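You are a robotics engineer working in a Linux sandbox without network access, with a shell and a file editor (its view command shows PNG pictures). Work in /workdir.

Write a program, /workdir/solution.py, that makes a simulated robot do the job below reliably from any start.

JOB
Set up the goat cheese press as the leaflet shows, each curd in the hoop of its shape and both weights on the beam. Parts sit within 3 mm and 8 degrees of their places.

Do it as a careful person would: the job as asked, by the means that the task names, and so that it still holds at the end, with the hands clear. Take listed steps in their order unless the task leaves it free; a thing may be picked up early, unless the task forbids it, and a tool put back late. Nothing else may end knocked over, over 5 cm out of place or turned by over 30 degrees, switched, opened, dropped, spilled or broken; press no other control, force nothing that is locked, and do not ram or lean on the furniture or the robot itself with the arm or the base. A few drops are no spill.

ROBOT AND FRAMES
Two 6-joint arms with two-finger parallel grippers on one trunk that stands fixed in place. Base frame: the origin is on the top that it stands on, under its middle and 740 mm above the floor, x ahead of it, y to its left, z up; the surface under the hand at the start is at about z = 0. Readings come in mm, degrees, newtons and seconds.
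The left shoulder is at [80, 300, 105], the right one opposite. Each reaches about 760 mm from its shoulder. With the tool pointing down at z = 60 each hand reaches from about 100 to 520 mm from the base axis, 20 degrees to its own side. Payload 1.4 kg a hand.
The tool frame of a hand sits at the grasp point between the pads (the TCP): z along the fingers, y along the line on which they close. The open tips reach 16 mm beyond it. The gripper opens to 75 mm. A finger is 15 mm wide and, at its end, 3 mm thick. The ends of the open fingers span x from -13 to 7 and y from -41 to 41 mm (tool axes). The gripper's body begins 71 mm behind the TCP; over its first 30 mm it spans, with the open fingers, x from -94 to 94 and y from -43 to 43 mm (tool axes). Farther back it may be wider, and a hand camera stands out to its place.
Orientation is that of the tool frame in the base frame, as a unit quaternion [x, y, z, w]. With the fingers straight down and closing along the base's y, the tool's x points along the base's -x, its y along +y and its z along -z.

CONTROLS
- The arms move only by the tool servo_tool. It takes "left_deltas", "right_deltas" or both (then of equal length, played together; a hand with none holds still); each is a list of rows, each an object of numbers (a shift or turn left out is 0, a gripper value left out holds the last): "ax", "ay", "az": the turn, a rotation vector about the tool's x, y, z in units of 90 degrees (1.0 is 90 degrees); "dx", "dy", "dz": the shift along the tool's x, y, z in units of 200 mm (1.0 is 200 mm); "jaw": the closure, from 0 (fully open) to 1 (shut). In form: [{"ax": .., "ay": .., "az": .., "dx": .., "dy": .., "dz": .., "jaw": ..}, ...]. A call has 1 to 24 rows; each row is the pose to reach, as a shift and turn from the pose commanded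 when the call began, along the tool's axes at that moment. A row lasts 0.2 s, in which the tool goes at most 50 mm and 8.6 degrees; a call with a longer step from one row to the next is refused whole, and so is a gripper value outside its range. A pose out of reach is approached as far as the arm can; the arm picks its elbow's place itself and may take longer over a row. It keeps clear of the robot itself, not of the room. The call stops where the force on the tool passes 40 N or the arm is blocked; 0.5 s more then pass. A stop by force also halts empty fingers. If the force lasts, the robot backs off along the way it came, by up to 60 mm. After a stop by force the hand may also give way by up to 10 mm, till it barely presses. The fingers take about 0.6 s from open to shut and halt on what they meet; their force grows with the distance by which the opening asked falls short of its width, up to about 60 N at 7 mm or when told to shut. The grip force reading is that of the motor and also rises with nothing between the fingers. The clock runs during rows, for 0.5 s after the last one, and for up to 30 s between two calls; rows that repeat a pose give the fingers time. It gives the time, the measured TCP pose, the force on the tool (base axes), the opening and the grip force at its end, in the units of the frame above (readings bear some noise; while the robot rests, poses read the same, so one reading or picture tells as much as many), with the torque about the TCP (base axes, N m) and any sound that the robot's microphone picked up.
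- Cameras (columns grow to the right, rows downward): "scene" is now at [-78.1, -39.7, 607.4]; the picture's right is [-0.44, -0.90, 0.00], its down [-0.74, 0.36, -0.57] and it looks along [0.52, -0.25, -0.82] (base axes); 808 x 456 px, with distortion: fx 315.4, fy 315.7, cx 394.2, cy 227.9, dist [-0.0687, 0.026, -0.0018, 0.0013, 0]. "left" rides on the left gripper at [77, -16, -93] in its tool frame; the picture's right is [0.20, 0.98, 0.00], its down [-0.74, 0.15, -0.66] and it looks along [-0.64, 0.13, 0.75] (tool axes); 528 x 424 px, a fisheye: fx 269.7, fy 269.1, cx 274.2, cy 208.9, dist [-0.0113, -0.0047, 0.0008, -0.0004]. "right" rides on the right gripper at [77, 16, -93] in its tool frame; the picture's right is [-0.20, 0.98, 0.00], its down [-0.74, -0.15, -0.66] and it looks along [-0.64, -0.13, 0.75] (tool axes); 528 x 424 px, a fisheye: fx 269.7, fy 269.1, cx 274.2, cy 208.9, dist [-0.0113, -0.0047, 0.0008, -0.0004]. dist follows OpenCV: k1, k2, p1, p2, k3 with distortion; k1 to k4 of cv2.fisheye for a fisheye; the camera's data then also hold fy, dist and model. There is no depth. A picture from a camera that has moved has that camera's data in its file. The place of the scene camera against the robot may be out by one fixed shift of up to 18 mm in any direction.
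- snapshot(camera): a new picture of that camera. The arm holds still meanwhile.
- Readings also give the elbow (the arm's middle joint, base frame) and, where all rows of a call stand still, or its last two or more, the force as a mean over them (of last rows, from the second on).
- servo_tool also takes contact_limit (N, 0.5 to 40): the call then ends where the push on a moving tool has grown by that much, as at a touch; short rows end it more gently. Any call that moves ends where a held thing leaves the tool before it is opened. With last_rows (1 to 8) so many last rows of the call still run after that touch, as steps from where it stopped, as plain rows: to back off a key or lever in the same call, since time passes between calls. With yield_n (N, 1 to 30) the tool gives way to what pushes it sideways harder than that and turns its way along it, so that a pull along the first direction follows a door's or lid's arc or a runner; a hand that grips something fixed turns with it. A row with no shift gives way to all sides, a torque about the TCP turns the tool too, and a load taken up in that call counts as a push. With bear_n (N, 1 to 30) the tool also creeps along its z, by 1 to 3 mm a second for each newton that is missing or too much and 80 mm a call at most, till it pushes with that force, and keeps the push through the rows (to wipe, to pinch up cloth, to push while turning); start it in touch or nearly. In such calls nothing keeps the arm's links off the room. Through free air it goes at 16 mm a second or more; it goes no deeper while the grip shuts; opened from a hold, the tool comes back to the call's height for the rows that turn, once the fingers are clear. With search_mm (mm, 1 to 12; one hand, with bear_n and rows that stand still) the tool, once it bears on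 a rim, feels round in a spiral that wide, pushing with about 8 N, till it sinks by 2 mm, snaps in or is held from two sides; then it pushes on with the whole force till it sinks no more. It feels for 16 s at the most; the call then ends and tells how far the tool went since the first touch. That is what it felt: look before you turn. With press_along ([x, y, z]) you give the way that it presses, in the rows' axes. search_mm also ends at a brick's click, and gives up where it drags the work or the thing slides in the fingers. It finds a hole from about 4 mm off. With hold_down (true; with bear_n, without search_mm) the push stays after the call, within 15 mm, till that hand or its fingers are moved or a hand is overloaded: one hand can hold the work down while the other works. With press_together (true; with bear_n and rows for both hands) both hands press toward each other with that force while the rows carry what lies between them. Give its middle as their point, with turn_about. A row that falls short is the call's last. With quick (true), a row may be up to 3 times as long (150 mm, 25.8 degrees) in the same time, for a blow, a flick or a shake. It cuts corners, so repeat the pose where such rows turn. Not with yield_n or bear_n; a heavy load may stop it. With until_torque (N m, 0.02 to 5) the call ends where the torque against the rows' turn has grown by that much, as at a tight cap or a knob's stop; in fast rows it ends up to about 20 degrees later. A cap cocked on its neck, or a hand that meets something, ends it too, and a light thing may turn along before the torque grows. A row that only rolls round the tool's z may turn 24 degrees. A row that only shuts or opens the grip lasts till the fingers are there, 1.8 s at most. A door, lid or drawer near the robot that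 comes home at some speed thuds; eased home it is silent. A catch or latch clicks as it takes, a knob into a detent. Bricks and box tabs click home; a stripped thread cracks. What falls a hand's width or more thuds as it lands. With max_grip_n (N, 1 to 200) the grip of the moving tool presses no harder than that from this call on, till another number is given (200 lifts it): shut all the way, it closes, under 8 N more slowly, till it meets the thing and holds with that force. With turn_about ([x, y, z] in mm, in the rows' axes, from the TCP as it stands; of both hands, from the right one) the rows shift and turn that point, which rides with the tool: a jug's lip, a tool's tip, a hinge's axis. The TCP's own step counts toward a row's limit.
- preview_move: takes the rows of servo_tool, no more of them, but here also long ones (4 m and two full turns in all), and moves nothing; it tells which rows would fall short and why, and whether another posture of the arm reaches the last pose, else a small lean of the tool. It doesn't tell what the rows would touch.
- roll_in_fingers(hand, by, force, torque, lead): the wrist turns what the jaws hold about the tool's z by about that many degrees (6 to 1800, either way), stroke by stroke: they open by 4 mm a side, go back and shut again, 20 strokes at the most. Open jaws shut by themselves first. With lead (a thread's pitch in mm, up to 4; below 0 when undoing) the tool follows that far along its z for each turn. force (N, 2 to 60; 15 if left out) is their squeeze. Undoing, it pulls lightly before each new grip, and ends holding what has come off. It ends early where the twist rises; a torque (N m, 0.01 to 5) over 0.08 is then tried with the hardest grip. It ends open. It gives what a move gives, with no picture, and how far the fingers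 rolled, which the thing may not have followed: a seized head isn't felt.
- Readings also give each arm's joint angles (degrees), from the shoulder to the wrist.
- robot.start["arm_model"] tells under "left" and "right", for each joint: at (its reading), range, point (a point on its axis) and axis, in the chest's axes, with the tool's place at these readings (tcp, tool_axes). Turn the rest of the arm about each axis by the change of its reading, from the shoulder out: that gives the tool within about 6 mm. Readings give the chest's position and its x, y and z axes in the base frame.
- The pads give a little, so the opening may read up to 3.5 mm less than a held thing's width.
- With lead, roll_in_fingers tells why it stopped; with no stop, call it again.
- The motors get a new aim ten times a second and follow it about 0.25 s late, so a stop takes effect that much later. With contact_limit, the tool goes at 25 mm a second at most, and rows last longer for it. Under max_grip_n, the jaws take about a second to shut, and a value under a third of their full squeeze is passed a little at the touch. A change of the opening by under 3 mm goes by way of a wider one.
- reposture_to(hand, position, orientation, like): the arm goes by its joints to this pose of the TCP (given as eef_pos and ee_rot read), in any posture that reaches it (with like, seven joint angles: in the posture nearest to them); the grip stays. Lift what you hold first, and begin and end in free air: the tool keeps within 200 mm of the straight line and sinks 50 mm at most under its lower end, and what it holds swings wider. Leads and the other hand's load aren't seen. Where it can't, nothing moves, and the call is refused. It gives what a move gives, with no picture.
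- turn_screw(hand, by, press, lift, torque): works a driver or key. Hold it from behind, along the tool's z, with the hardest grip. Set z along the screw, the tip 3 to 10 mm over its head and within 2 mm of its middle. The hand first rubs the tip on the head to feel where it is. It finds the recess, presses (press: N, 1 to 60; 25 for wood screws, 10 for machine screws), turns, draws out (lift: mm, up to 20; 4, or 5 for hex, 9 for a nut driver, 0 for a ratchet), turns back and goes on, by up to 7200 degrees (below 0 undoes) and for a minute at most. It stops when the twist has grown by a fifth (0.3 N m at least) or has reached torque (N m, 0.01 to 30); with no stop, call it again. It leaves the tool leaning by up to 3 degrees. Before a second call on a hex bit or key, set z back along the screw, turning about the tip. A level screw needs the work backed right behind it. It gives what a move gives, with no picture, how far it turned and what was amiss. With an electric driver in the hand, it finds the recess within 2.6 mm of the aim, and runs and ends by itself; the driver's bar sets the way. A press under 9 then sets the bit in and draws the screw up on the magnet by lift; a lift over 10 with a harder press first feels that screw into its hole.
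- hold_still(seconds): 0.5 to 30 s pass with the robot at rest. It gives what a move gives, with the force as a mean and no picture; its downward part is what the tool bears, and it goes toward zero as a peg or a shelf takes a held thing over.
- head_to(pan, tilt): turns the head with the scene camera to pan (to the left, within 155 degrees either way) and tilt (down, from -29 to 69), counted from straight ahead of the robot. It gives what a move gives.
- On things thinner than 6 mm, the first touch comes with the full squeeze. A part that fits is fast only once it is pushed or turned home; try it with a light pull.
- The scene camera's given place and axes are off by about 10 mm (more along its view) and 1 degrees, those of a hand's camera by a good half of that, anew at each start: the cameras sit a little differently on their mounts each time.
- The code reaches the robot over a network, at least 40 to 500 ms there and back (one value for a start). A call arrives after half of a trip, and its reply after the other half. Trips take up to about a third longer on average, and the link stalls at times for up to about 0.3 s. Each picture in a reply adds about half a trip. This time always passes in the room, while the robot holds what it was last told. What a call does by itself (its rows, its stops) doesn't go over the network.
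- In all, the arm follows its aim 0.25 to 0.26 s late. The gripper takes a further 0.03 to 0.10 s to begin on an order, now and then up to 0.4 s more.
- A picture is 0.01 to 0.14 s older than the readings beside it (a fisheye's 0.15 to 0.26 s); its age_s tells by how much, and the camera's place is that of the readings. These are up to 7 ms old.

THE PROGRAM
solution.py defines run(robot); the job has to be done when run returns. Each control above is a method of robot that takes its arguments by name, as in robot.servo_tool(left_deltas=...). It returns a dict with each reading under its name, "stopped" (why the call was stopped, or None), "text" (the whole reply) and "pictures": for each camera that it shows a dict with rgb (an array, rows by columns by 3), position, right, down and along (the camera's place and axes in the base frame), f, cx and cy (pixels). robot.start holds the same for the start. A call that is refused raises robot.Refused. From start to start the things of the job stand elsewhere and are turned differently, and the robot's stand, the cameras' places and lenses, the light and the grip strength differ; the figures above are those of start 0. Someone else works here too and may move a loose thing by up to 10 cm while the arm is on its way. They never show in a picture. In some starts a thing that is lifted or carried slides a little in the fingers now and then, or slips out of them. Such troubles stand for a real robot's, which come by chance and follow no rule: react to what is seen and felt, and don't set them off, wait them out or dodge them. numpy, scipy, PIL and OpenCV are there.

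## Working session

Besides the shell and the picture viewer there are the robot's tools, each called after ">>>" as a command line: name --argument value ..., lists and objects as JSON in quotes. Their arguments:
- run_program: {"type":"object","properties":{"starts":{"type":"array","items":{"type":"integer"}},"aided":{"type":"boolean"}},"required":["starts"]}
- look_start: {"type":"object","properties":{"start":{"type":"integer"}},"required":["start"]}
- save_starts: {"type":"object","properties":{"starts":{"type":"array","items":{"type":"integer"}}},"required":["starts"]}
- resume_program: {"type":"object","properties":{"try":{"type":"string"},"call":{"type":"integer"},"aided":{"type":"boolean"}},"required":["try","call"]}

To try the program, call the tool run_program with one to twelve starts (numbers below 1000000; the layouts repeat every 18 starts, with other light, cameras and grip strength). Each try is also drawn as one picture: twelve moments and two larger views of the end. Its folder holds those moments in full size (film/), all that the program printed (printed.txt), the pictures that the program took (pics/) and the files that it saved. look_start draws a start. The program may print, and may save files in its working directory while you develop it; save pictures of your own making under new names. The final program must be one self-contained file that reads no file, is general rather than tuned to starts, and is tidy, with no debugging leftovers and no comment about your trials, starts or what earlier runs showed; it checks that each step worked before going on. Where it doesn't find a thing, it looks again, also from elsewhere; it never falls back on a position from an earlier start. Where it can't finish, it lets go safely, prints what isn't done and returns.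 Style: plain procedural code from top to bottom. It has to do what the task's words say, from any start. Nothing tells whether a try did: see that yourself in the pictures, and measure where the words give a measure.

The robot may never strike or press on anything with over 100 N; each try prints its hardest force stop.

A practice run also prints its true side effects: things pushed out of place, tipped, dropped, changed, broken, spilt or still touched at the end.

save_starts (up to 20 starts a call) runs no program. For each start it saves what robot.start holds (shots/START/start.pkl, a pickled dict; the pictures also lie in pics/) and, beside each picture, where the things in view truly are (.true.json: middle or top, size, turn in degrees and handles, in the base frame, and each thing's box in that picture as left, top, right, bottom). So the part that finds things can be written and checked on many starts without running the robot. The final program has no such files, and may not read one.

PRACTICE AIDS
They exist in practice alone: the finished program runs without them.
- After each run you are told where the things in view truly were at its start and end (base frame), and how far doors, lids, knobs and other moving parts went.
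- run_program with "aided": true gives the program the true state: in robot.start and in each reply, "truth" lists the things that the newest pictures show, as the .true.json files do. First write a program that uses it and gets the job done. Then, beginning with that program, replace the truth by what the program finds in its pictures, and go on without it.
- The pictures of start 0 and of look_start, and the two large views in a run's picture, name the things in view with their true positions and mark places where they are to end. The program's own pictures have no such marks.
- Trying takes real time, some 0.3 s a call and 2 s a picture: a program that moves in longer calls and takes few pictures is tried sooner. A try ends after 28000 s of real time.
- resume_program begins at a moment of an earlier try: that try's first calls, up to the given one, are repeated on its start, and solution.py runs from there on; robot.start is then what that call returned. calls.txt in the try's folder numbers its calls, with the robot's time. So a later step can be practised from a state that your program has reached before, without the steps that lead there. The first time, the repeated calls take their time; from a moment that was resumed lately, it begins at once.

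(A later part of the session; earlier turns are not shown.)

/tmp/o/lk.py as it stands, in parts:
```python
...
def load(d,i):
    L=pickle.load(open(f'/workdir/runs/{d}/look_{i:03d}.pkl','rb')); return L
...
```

```bash
cd /workdir && cat dev/meas20.py && cmp solution.py old3/solution_031.py && echo same && wc -l solution.py && ls runs | tail -15
```

```text
import numpy as np
# base, tray, round p/h/f, oval p/h/f, square p/h/f, beam, weights  (x y yaw)
D={76:"280 -291 -84;281 -290 -83;272 -212;272 -213;271 -213;281 -290 -84;281 -291 96;280 -291 -83;290 -367 -173;290 -367 7;290 -367 -173;279 -292 -83;284 -335;274 -248",
77:"235 -276 -77;235 -277 -77;217 -200;218 -201;218 -201;235 -277 -77;234 -276 103;235 -277 -77;253 -353 -77;254 -353 103;254 -353 -168;235 -275 -77;244 -319;224 -230",
78:"266 -283 -86;266 -283 -86;261 -206;261 -206;262 -206;266 -285 93;266 -285 -87;266 -286 -87;272 -361 -176;272 -361 3;273 -360 -177;267 -284 94;270 -328;265 -240",
79:"279 -285 -101;279 -285 -100;293 -209;293 -209;292 -209;279 -286 79;279 -286 -101;278 -285 -102;265 -362 170;265 -362 -10;266 -363 170;280 -286 79;272 -329;288 -240",
80:"269 -282 -100;268 -283 -100;282 -206;282 -206;282 -206;268 -284 -100;269 -284 -100;269 -283 -100;256 -359 80;256 -359 -10;257 -359 -100;269 -282 81;263 -326;276 -238",
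81:"301 -296 -92;302 -296 -92;303 -218;304 -218;304 -218;301 -298 88;301 -298 -92;302 -297 -92;299 -374 178;299 -374 -2;300 -374 -92;302 -295 -92;301 -341;302 -250",
82:"255 -268 -92;254 -269 -91;256 -191;256 -191;256 -191;254 -271 89;254 -270 -90;253 -270 -90;252 -347 -91;252 -346 -2;252 -346 177;256 -268 88;254 -313;258 -223",
83:"282 -281 -94;283 -282 -94;288 -204;288 -204;288 -204;282 -283 86;281 -282 -93;280 -282 -93;276 -360 176;276 -360 -4;276 -360 -94;283 -282 86;279 -327;285 -237",
84:"259 -285 -94;259 -286 -94;264 -208;264 -208;264 -208;258 -286 -94;258 -286 -94;258 -286 -94;254 -363 176;254 -363 -4;254 -363 177;259 -284 86;257 -329;261 -239",
85:"275 -288 -83;274 -288 -83;266 -210;265 -210;266 -210;274 -288 -84;275 -288 96;275 -288 -84;284 -365 -173;283 -365 6;284 -365 -174;276 -288 -83;281 -332;270 -243",
86:"289 -292 -88;290 -292 -88;286 -214;286 -215;286 -215;289 -293 -89;289 -293 -90;289 -294 -90;293 -369 -178;293 -370 91;293 -370 -89;290 -292 -88;292 -337;288 -248",
87:"271 -282 -76;271 -282 -76;252 -206;251 -206;252 -206;271 -283 104;270 -283 104;270 -283 -75;290 -357 -166;290 -357 13;290 -357 -167;272 -282 -76;284 -326;261 -239"}
N='tray rp rh rf op oh of sp sh sf beam w1 w2'.split(); U=[0,-78,-78,-78,1,1,1,78,78,78,0,45,-45]; S=[360,0,0,0,180,180,180,90,90,90,180,0,0]
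A=[]
for k,s in D.items():
    r=[np.array(x.split(),float) for x in s.split(';')]; b=r[0]; a=np.radians(b[2]); R=np.array([[np.cos(a),np.sin(a)],[-np.sin(a),np.cos(a)]])
    e=np.array([R@(p[:2]-b[:2])-[u,0] for p,u in zip(r[1:],U)]); A.append(e); d=np.hypot(*e.T)
    t=[abs((p[2]-b[2]+s/2)%s-s/2) if s else 0 for p,s in zip(r[1:],S)]
    print(k,'worst',N[d.argmax()],d.max().round(1),e[d.argmax()].round(1),'turn',max(t))
A=np.array(A); print({n:tuple(m.round(1).tolist()) for n,m in zip(N,A.mean(0))})
same
2003 solution.py
030_start179
030_start180
030_start181
031_start182
031_start183
031_start184
031_start185
031_start186
031_start187
031_start188
031_start189
031_start190
031_start191
031_start192
031_start193
```

```bash
cd /workdir && ls runs/031_start182 runs/031_start182/film | head -50
```

```text
runs/031_start182:
calls.txt
film
film.png
pics
printed.txt
solution.py

runs/031_start182/film:
00_0s.png
01_49s.png
02_92s.png
03_132s.png
04_198s.png
05_277s.png
06_344s.png
07_476s.png
08_660s.png
09_818s.png
10_961s.png
11_1103s.png
```

```bash
cd /workdir && cat > dev/meas31.py <<'EOF'
import numpy as np
D={182:"301 -270 -91;300 -271 -91;301 -193;301 -192;301 -193;299 -271 90;299 -271 -90;298 -271 -89;298 -349 179;299 -349 89;299 -349 179;302 -271 89;301 -316;301 -226",
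183:"308 -272 -92;307 -272 -92;310 -194;310 -195;311 -194;307 -272 86;306 -272 -93;307 -273 -92;304 -350 178;303 -351 -2;303 -351 179;308 -272 -92;306 -318;310 -227",
184:"280 -291 -84;279 -291 -84;270 -214;271 -214;270 -214;279 -292 -83;279 -292 98;279 -293 -82;287 -369 -173;288 -369 7;288 -369 -173;280 -291 -83;285 -336;275 -246",
185:"190 -315 -75;190 -315 -74;169 -240;169 -240;169 -240;190 -315 -75;190 -315 105;189 -316 -74;211 -390 -165;211 -390 -165;210 -391 105;191 -315 -74;202 -358;178 -271",
186:"266 -283 -86;266 -283 -86;261 -206;261 -206;262 -205;266 -285 94;266 -285 -85;267 -284 -85;271 -361 -176;271 -362 3;271 -361 -177;267 -284 94;269 -329;264 -239",
187:"279 -285 -101;279 -286 -101;293 -209;292 -209;293 -209;278 -286 80;278 -287 -100;278 -287 -100;265 -362 170;265 -362 -10;266 -362 170;279 -285 79;270 -330;287 -242",
188:"269 -282 -100;268 -283 -99;281 -205;281 -205;282 -206;268 -284 -98;268 -284 -99;268 -283 -99;256 -359 171;256 -359 -9;257 -360 -100;268 -283 80;261 -327;277 -238",
189:"301 -296 -92;302 -296 -92;304 -218;304 -218;304 -218;301 -297 88;301 -298 -93;301 -297 -92;299 -374 178;299 -374 -3;299 -375 -93;302 -297 88;300 -342;303 -252",
190:"204 -248 -94;204 -248 -94;209 -171;208 -170;208 -170;203 -250 87;203 -250 -93;203 -249 -93;199 -326 176;199 -327 -4;198 -327 175;203 -249 86;201 -294;206 -204",
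191:"282 -281 -94;282 -280 -94;288 -203;288 -203;288 -203;282 -282 86;282 -282 -95;283 -282 -94;276 -359 176;276 -359 -4;277 -359 -94;282 -281 86;279 -326;285 -236",
192:"259 -285 -94;258 -286 -93;263 -208;263 -208;264 -208;259 -286 86;258 -286 -94;258 -287 -94;253 -363 177;254 -364 -3;253 -364 177;258 -286 86;255 -330;261 -241",
193:"275 -288 -83;274 -288 -83;265 -210;266 -210;266 -210;275 -289 97;274 -289 97;275 -288 -83;284 -365 -173;284 -365 8;285 -365 -172;276 -287 -83;281 -332;270 -243"}
N='tray rp rh rf op oh of sp sh sf beam w1 w2'.split(); U=[0,-78,-78,-78,1,1,1,78,78,78,0,45,-45]; S=[360,0,0,0,180,180,180,90,90,90,180,0,0]
A=[]
for k,s in D.items():
    r=[np.array(x.split(),float) for x in s.split(';')]; b=r[0]; a=np.radians(b[2]); R=np.array([[np.cos(a),np.sin(a)],[-np.sin(a),np.cos(a)]])
    e=np.array([R@(p[:2]-b[:2])-[u,0] for p,u in zip(r[1:],U)]); A.append(e); d=np.hypot(*e.T)
    t=[abs((p[2]-b[2]+s/2)%s-s/2) if s else 0 for p,s in zip(r[1:],S)]
    print(k,'worst',N[d.argmax()],d.max().round(1),e[d.argmax()].round(1),'turn',max(t), np.round(d,1).tolist())
A=np.array(A); print({n:tuple(m.round(1).tolist()) for n,m in zip(N,A.mean(0))})
EOF
python3 dev/meas31.py; cat runs/031_start182/printed.txt | tail -40
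```

```text
182 worst of 3.0 [ 0.1 -3. ] turn 2.0 [1.4, 1.7, 1.4, 1.7, 2.0, 2.0, 3.0, 1.9, 1.2, 1.2, 1.4, 1.3, 1.3]
183 worst sh 2.5 [ 1.1 -2.2] turn 2.0 [1.0, 0.7, 1.2, 0.3, 1.4, 2.2, 1.0, 1.3, 2.5, 2.5, 0.0, 1.1, 0.4]
184 worst rp 1.9 [ 0.4 -1.9] turn 2.0 [1.0, 1.9, 1.0, 1.9, 1.1, 1.1, 1.5, 1.2, 0.5, 0.5, 0.0, 0.4, 0.4]
185 worst of 1.3 [-0.3 -1.2] turn 1.0 [0.0, 0.9, 0.9, 0.9, 1.0, 1.0, 1.3, 0.9, 0.9, 0.7, 1.0, 0.6, 0.6]
186 worst rf 1.5 [-0.1  1.5] turn 1.0 [0.0, 0.9, 0.9, 1.5, 1.0, 1.0, 0.9, 0.5, 1.3, 0.5, 1.4, 1.1, 1.4]
187 worst rh 2.0 [ 0.9 -1.7] turn 1.0 [1.0, 1.0, 2.0, 1.0, 0.8, 1.3, 1.3, 1.0, 1.0, 1.9, 0.0, 0.9, 1.3]
188 worst sf 1.9 [0.9 1.7] turn 2.0 [1.4, 1.6, 1.6, 1.0, 1.3, 1.3, 0.8, 0.6, 0.6, 1.9, 1.4, 0.7, 0.4]
189 worst beam 1.4 [1. 1.] turn 1.0 [1.0, 0.3, 0.3, 0.3, 0.0, 1.0, 0.0, 0.7, 0.7, 1.3, 1.4, 1.2, 1.1]
190 worst rh 1.5 [-0.1 -1.5] turn 1.0 [0.0, 0.9, 1.5, 1.5, 1.4, 1.4, 0.9, 0.5, 1.3, 1.3, 1.4, 1.1, 1.4]
191 worst of 1.1 [-0.1  1.1] turn 1.0 [1.0, 0.6, 0.6, 0.6, 0.1, 0.1, 1.1, 0.6, 0.6, 0.5, 0.0, 0.2, 0.2]
192 worst rp 1.7 [ 0.9 -1.4] turn 1.0 [1.4, 1.7, 1.7, 0.9, 0.1, 0.9, 1.4, 0.6, 1.3, 1.3, 1.4, 0.9, 1.4]
193 worst beam 1.4 [-0.9  1.1] turn 1.0 [1.0, 0.8, 0.8, 0.8, 0.1, 1.1, 1.0, 0.7, 0.7, 0.6, 1.4, 0.8, 0.6]
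{'tray': (0.3, -0.4), 'rp': (0.3, -0.7), 'rh': (0.3, -0.7), 'rf': (0.2, -0.3), 'op': (0.1, -0.5), 'oh': (0.3, -0.8), 'of': (0.2, -0.6), 'sp': (0.2, -0.2), 'sh': (0.5, -0.0), 'sf': (0.6, 0.0), 'beam': (0.5, 0.2), 'w1': (0.5, 0.1), 'w2': (0.4, -0.1)}
square plate: not right in its seat
square plate: not right in its seat
square hoop: not right in its seat
```

View /workdir/runs/031_start182/film.png

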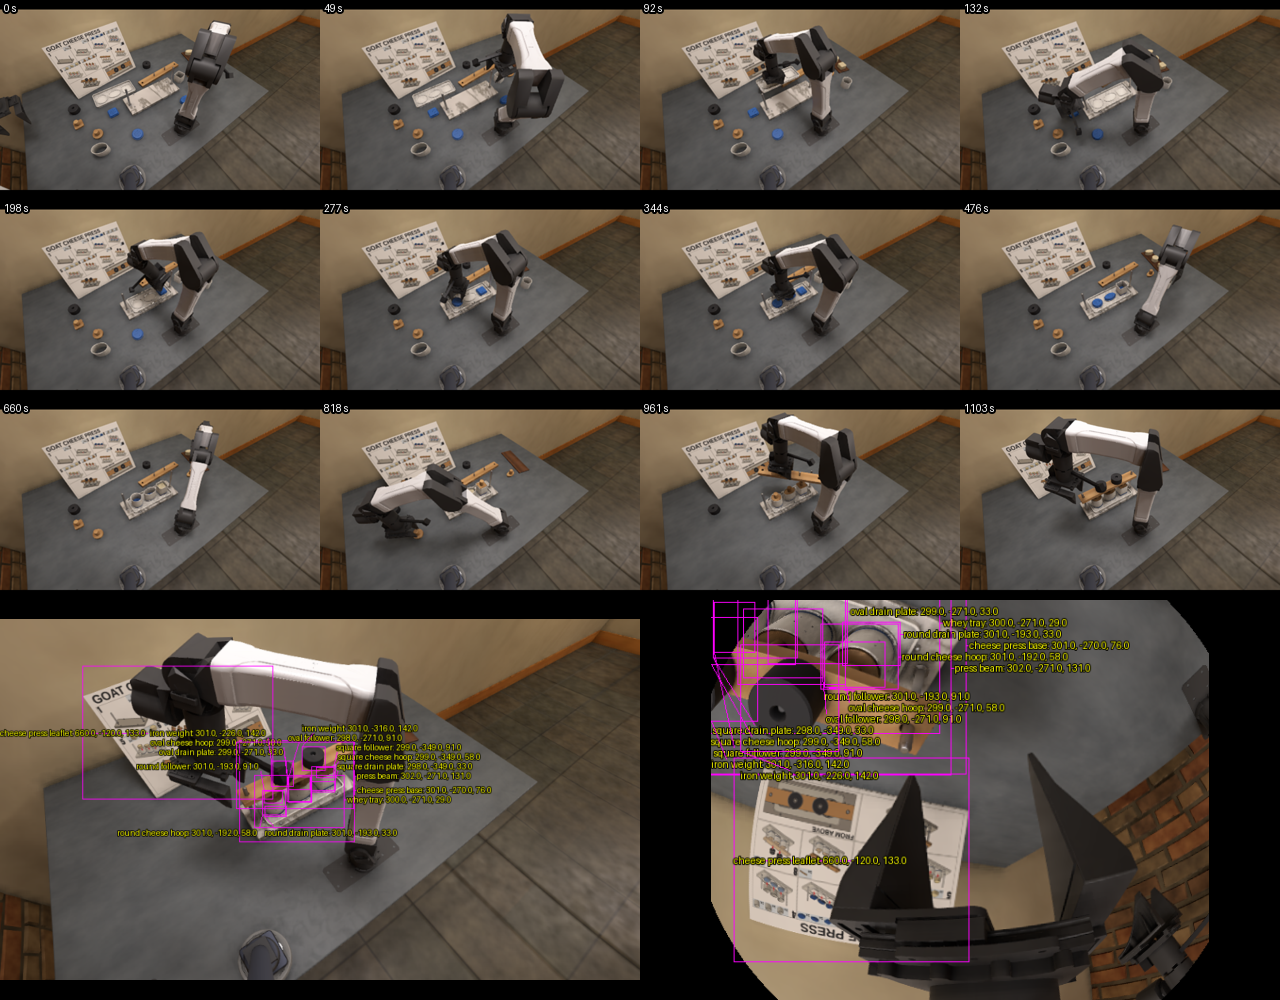

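```bash
cd /workdir && for s in 183 184 185 186 187 188 189 190 191 192 193; do echo "== $s"; cat runs/031_start$s/printed.txt; done; ls shots | head -40; for s in 2 5 10; do python3 - <<EOF
import json,glob
for f in glob.glob('shots/$s/**/*scene*.true.json',recursive=True):
    d=json.load(open(f))
    items=d if isinstance(d,list) else d.get('things',d)
    for t in (items if isinstance(items,list) else [dict(name=k,**v) for k,v in items.items()]):
        if 'base' in str(t.get('name','')): print($s,t)
EOF
done
```

```text
== 183
beam: slipped out of the fingers
== 184
tray: no longer where it was seen
square hoop: not right in its seat
== 185
== 186
beam: slipped out of the fingers
== 187
round follower: slipped out of the fingers
== 188
== 189
== 190
first weight: put down to be taken anew
== 191
oval follower: no longer where it was seen
== 192
== 193
0
1
10
11
12
13
14
15
16
17
2
3
32
4
5
6
7
8
9
2 {'name': 'cheese press base', 'centre': [317.0, -296.0, 76.0], 'size': [316.0, 120.0, 152.0], 'yaw': -90.0, 'tilt': 0, 'foot_top_z': [0.0, 152.0], 'box': [306, 93, 453, 222]}
5 {'name': 'cheese press base', 'centre': [235.0, -276.0, 76.0], 'size': [316.0, 120.0, 152.0], 'yaw': -77.0, 'tilt': 0, 'foot_top_z': [0.0, 152.0], 'box': [346, 181, 476, 316]}
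10 {'name': 'cheese press base', 'centre': [255.0, -268.0, 76.0], 'size': [316.0, 120.0, 152.0], 'yaw': -92.0, 'tilt': 0, 'foot_top_z': [0.0, 152.0], 'box': [370, 200, 491, 280]}
```

View /workdir/runs/031_start185/film.png

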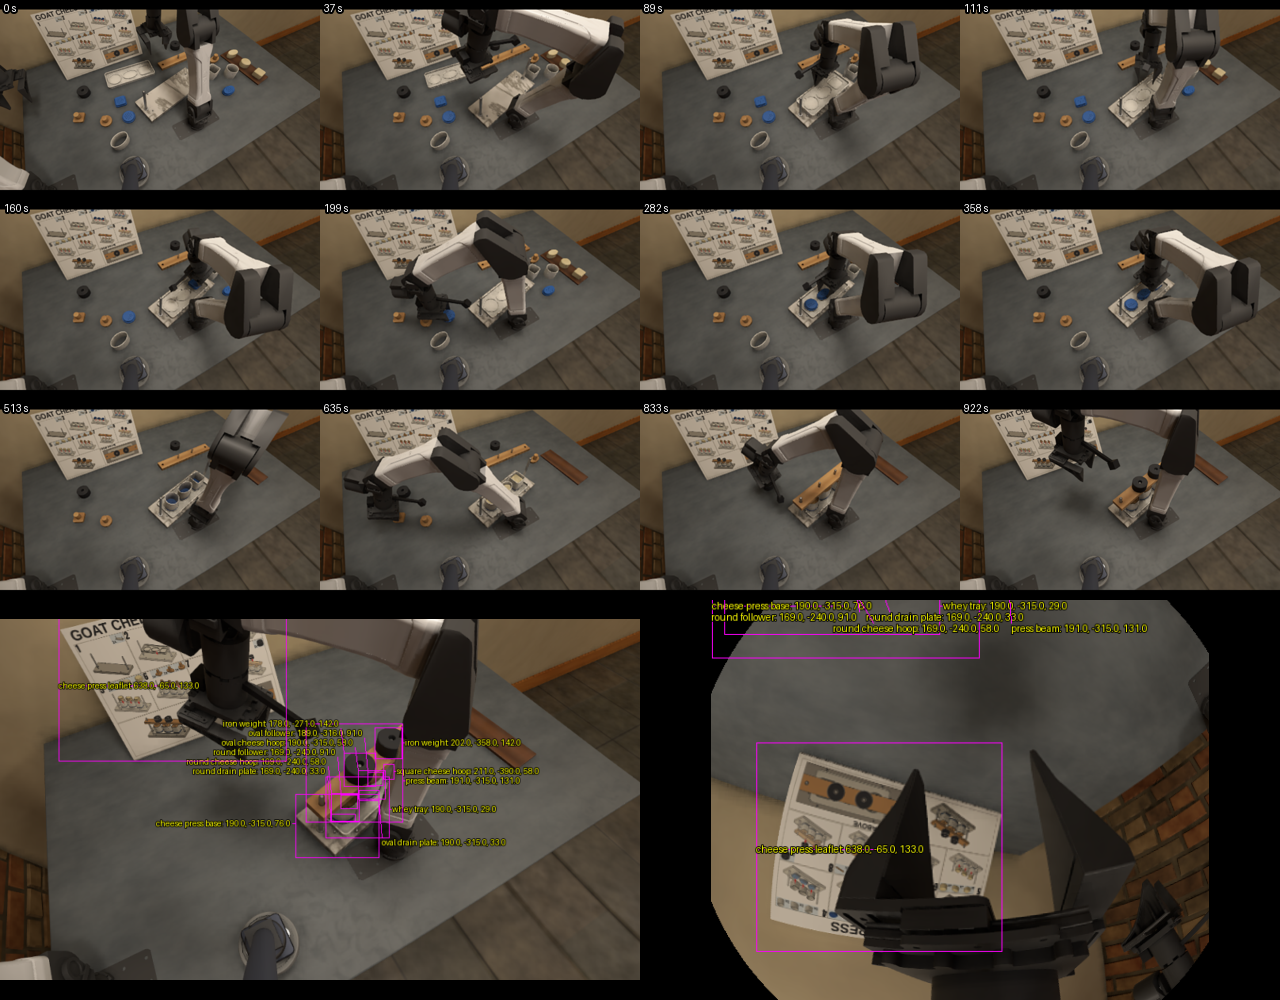

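View /workdir/runs/031_start190/film.png

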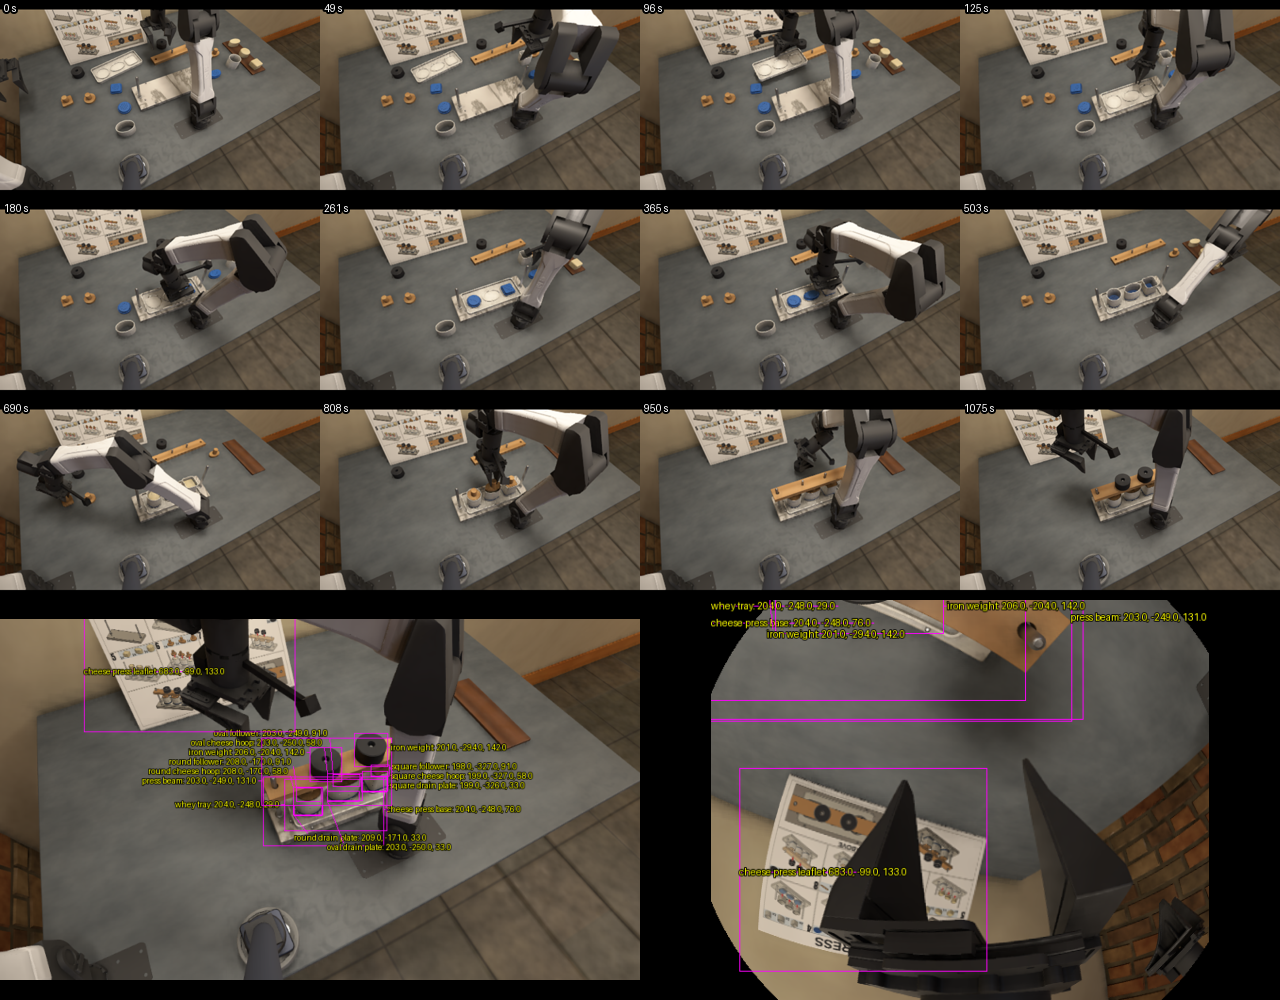

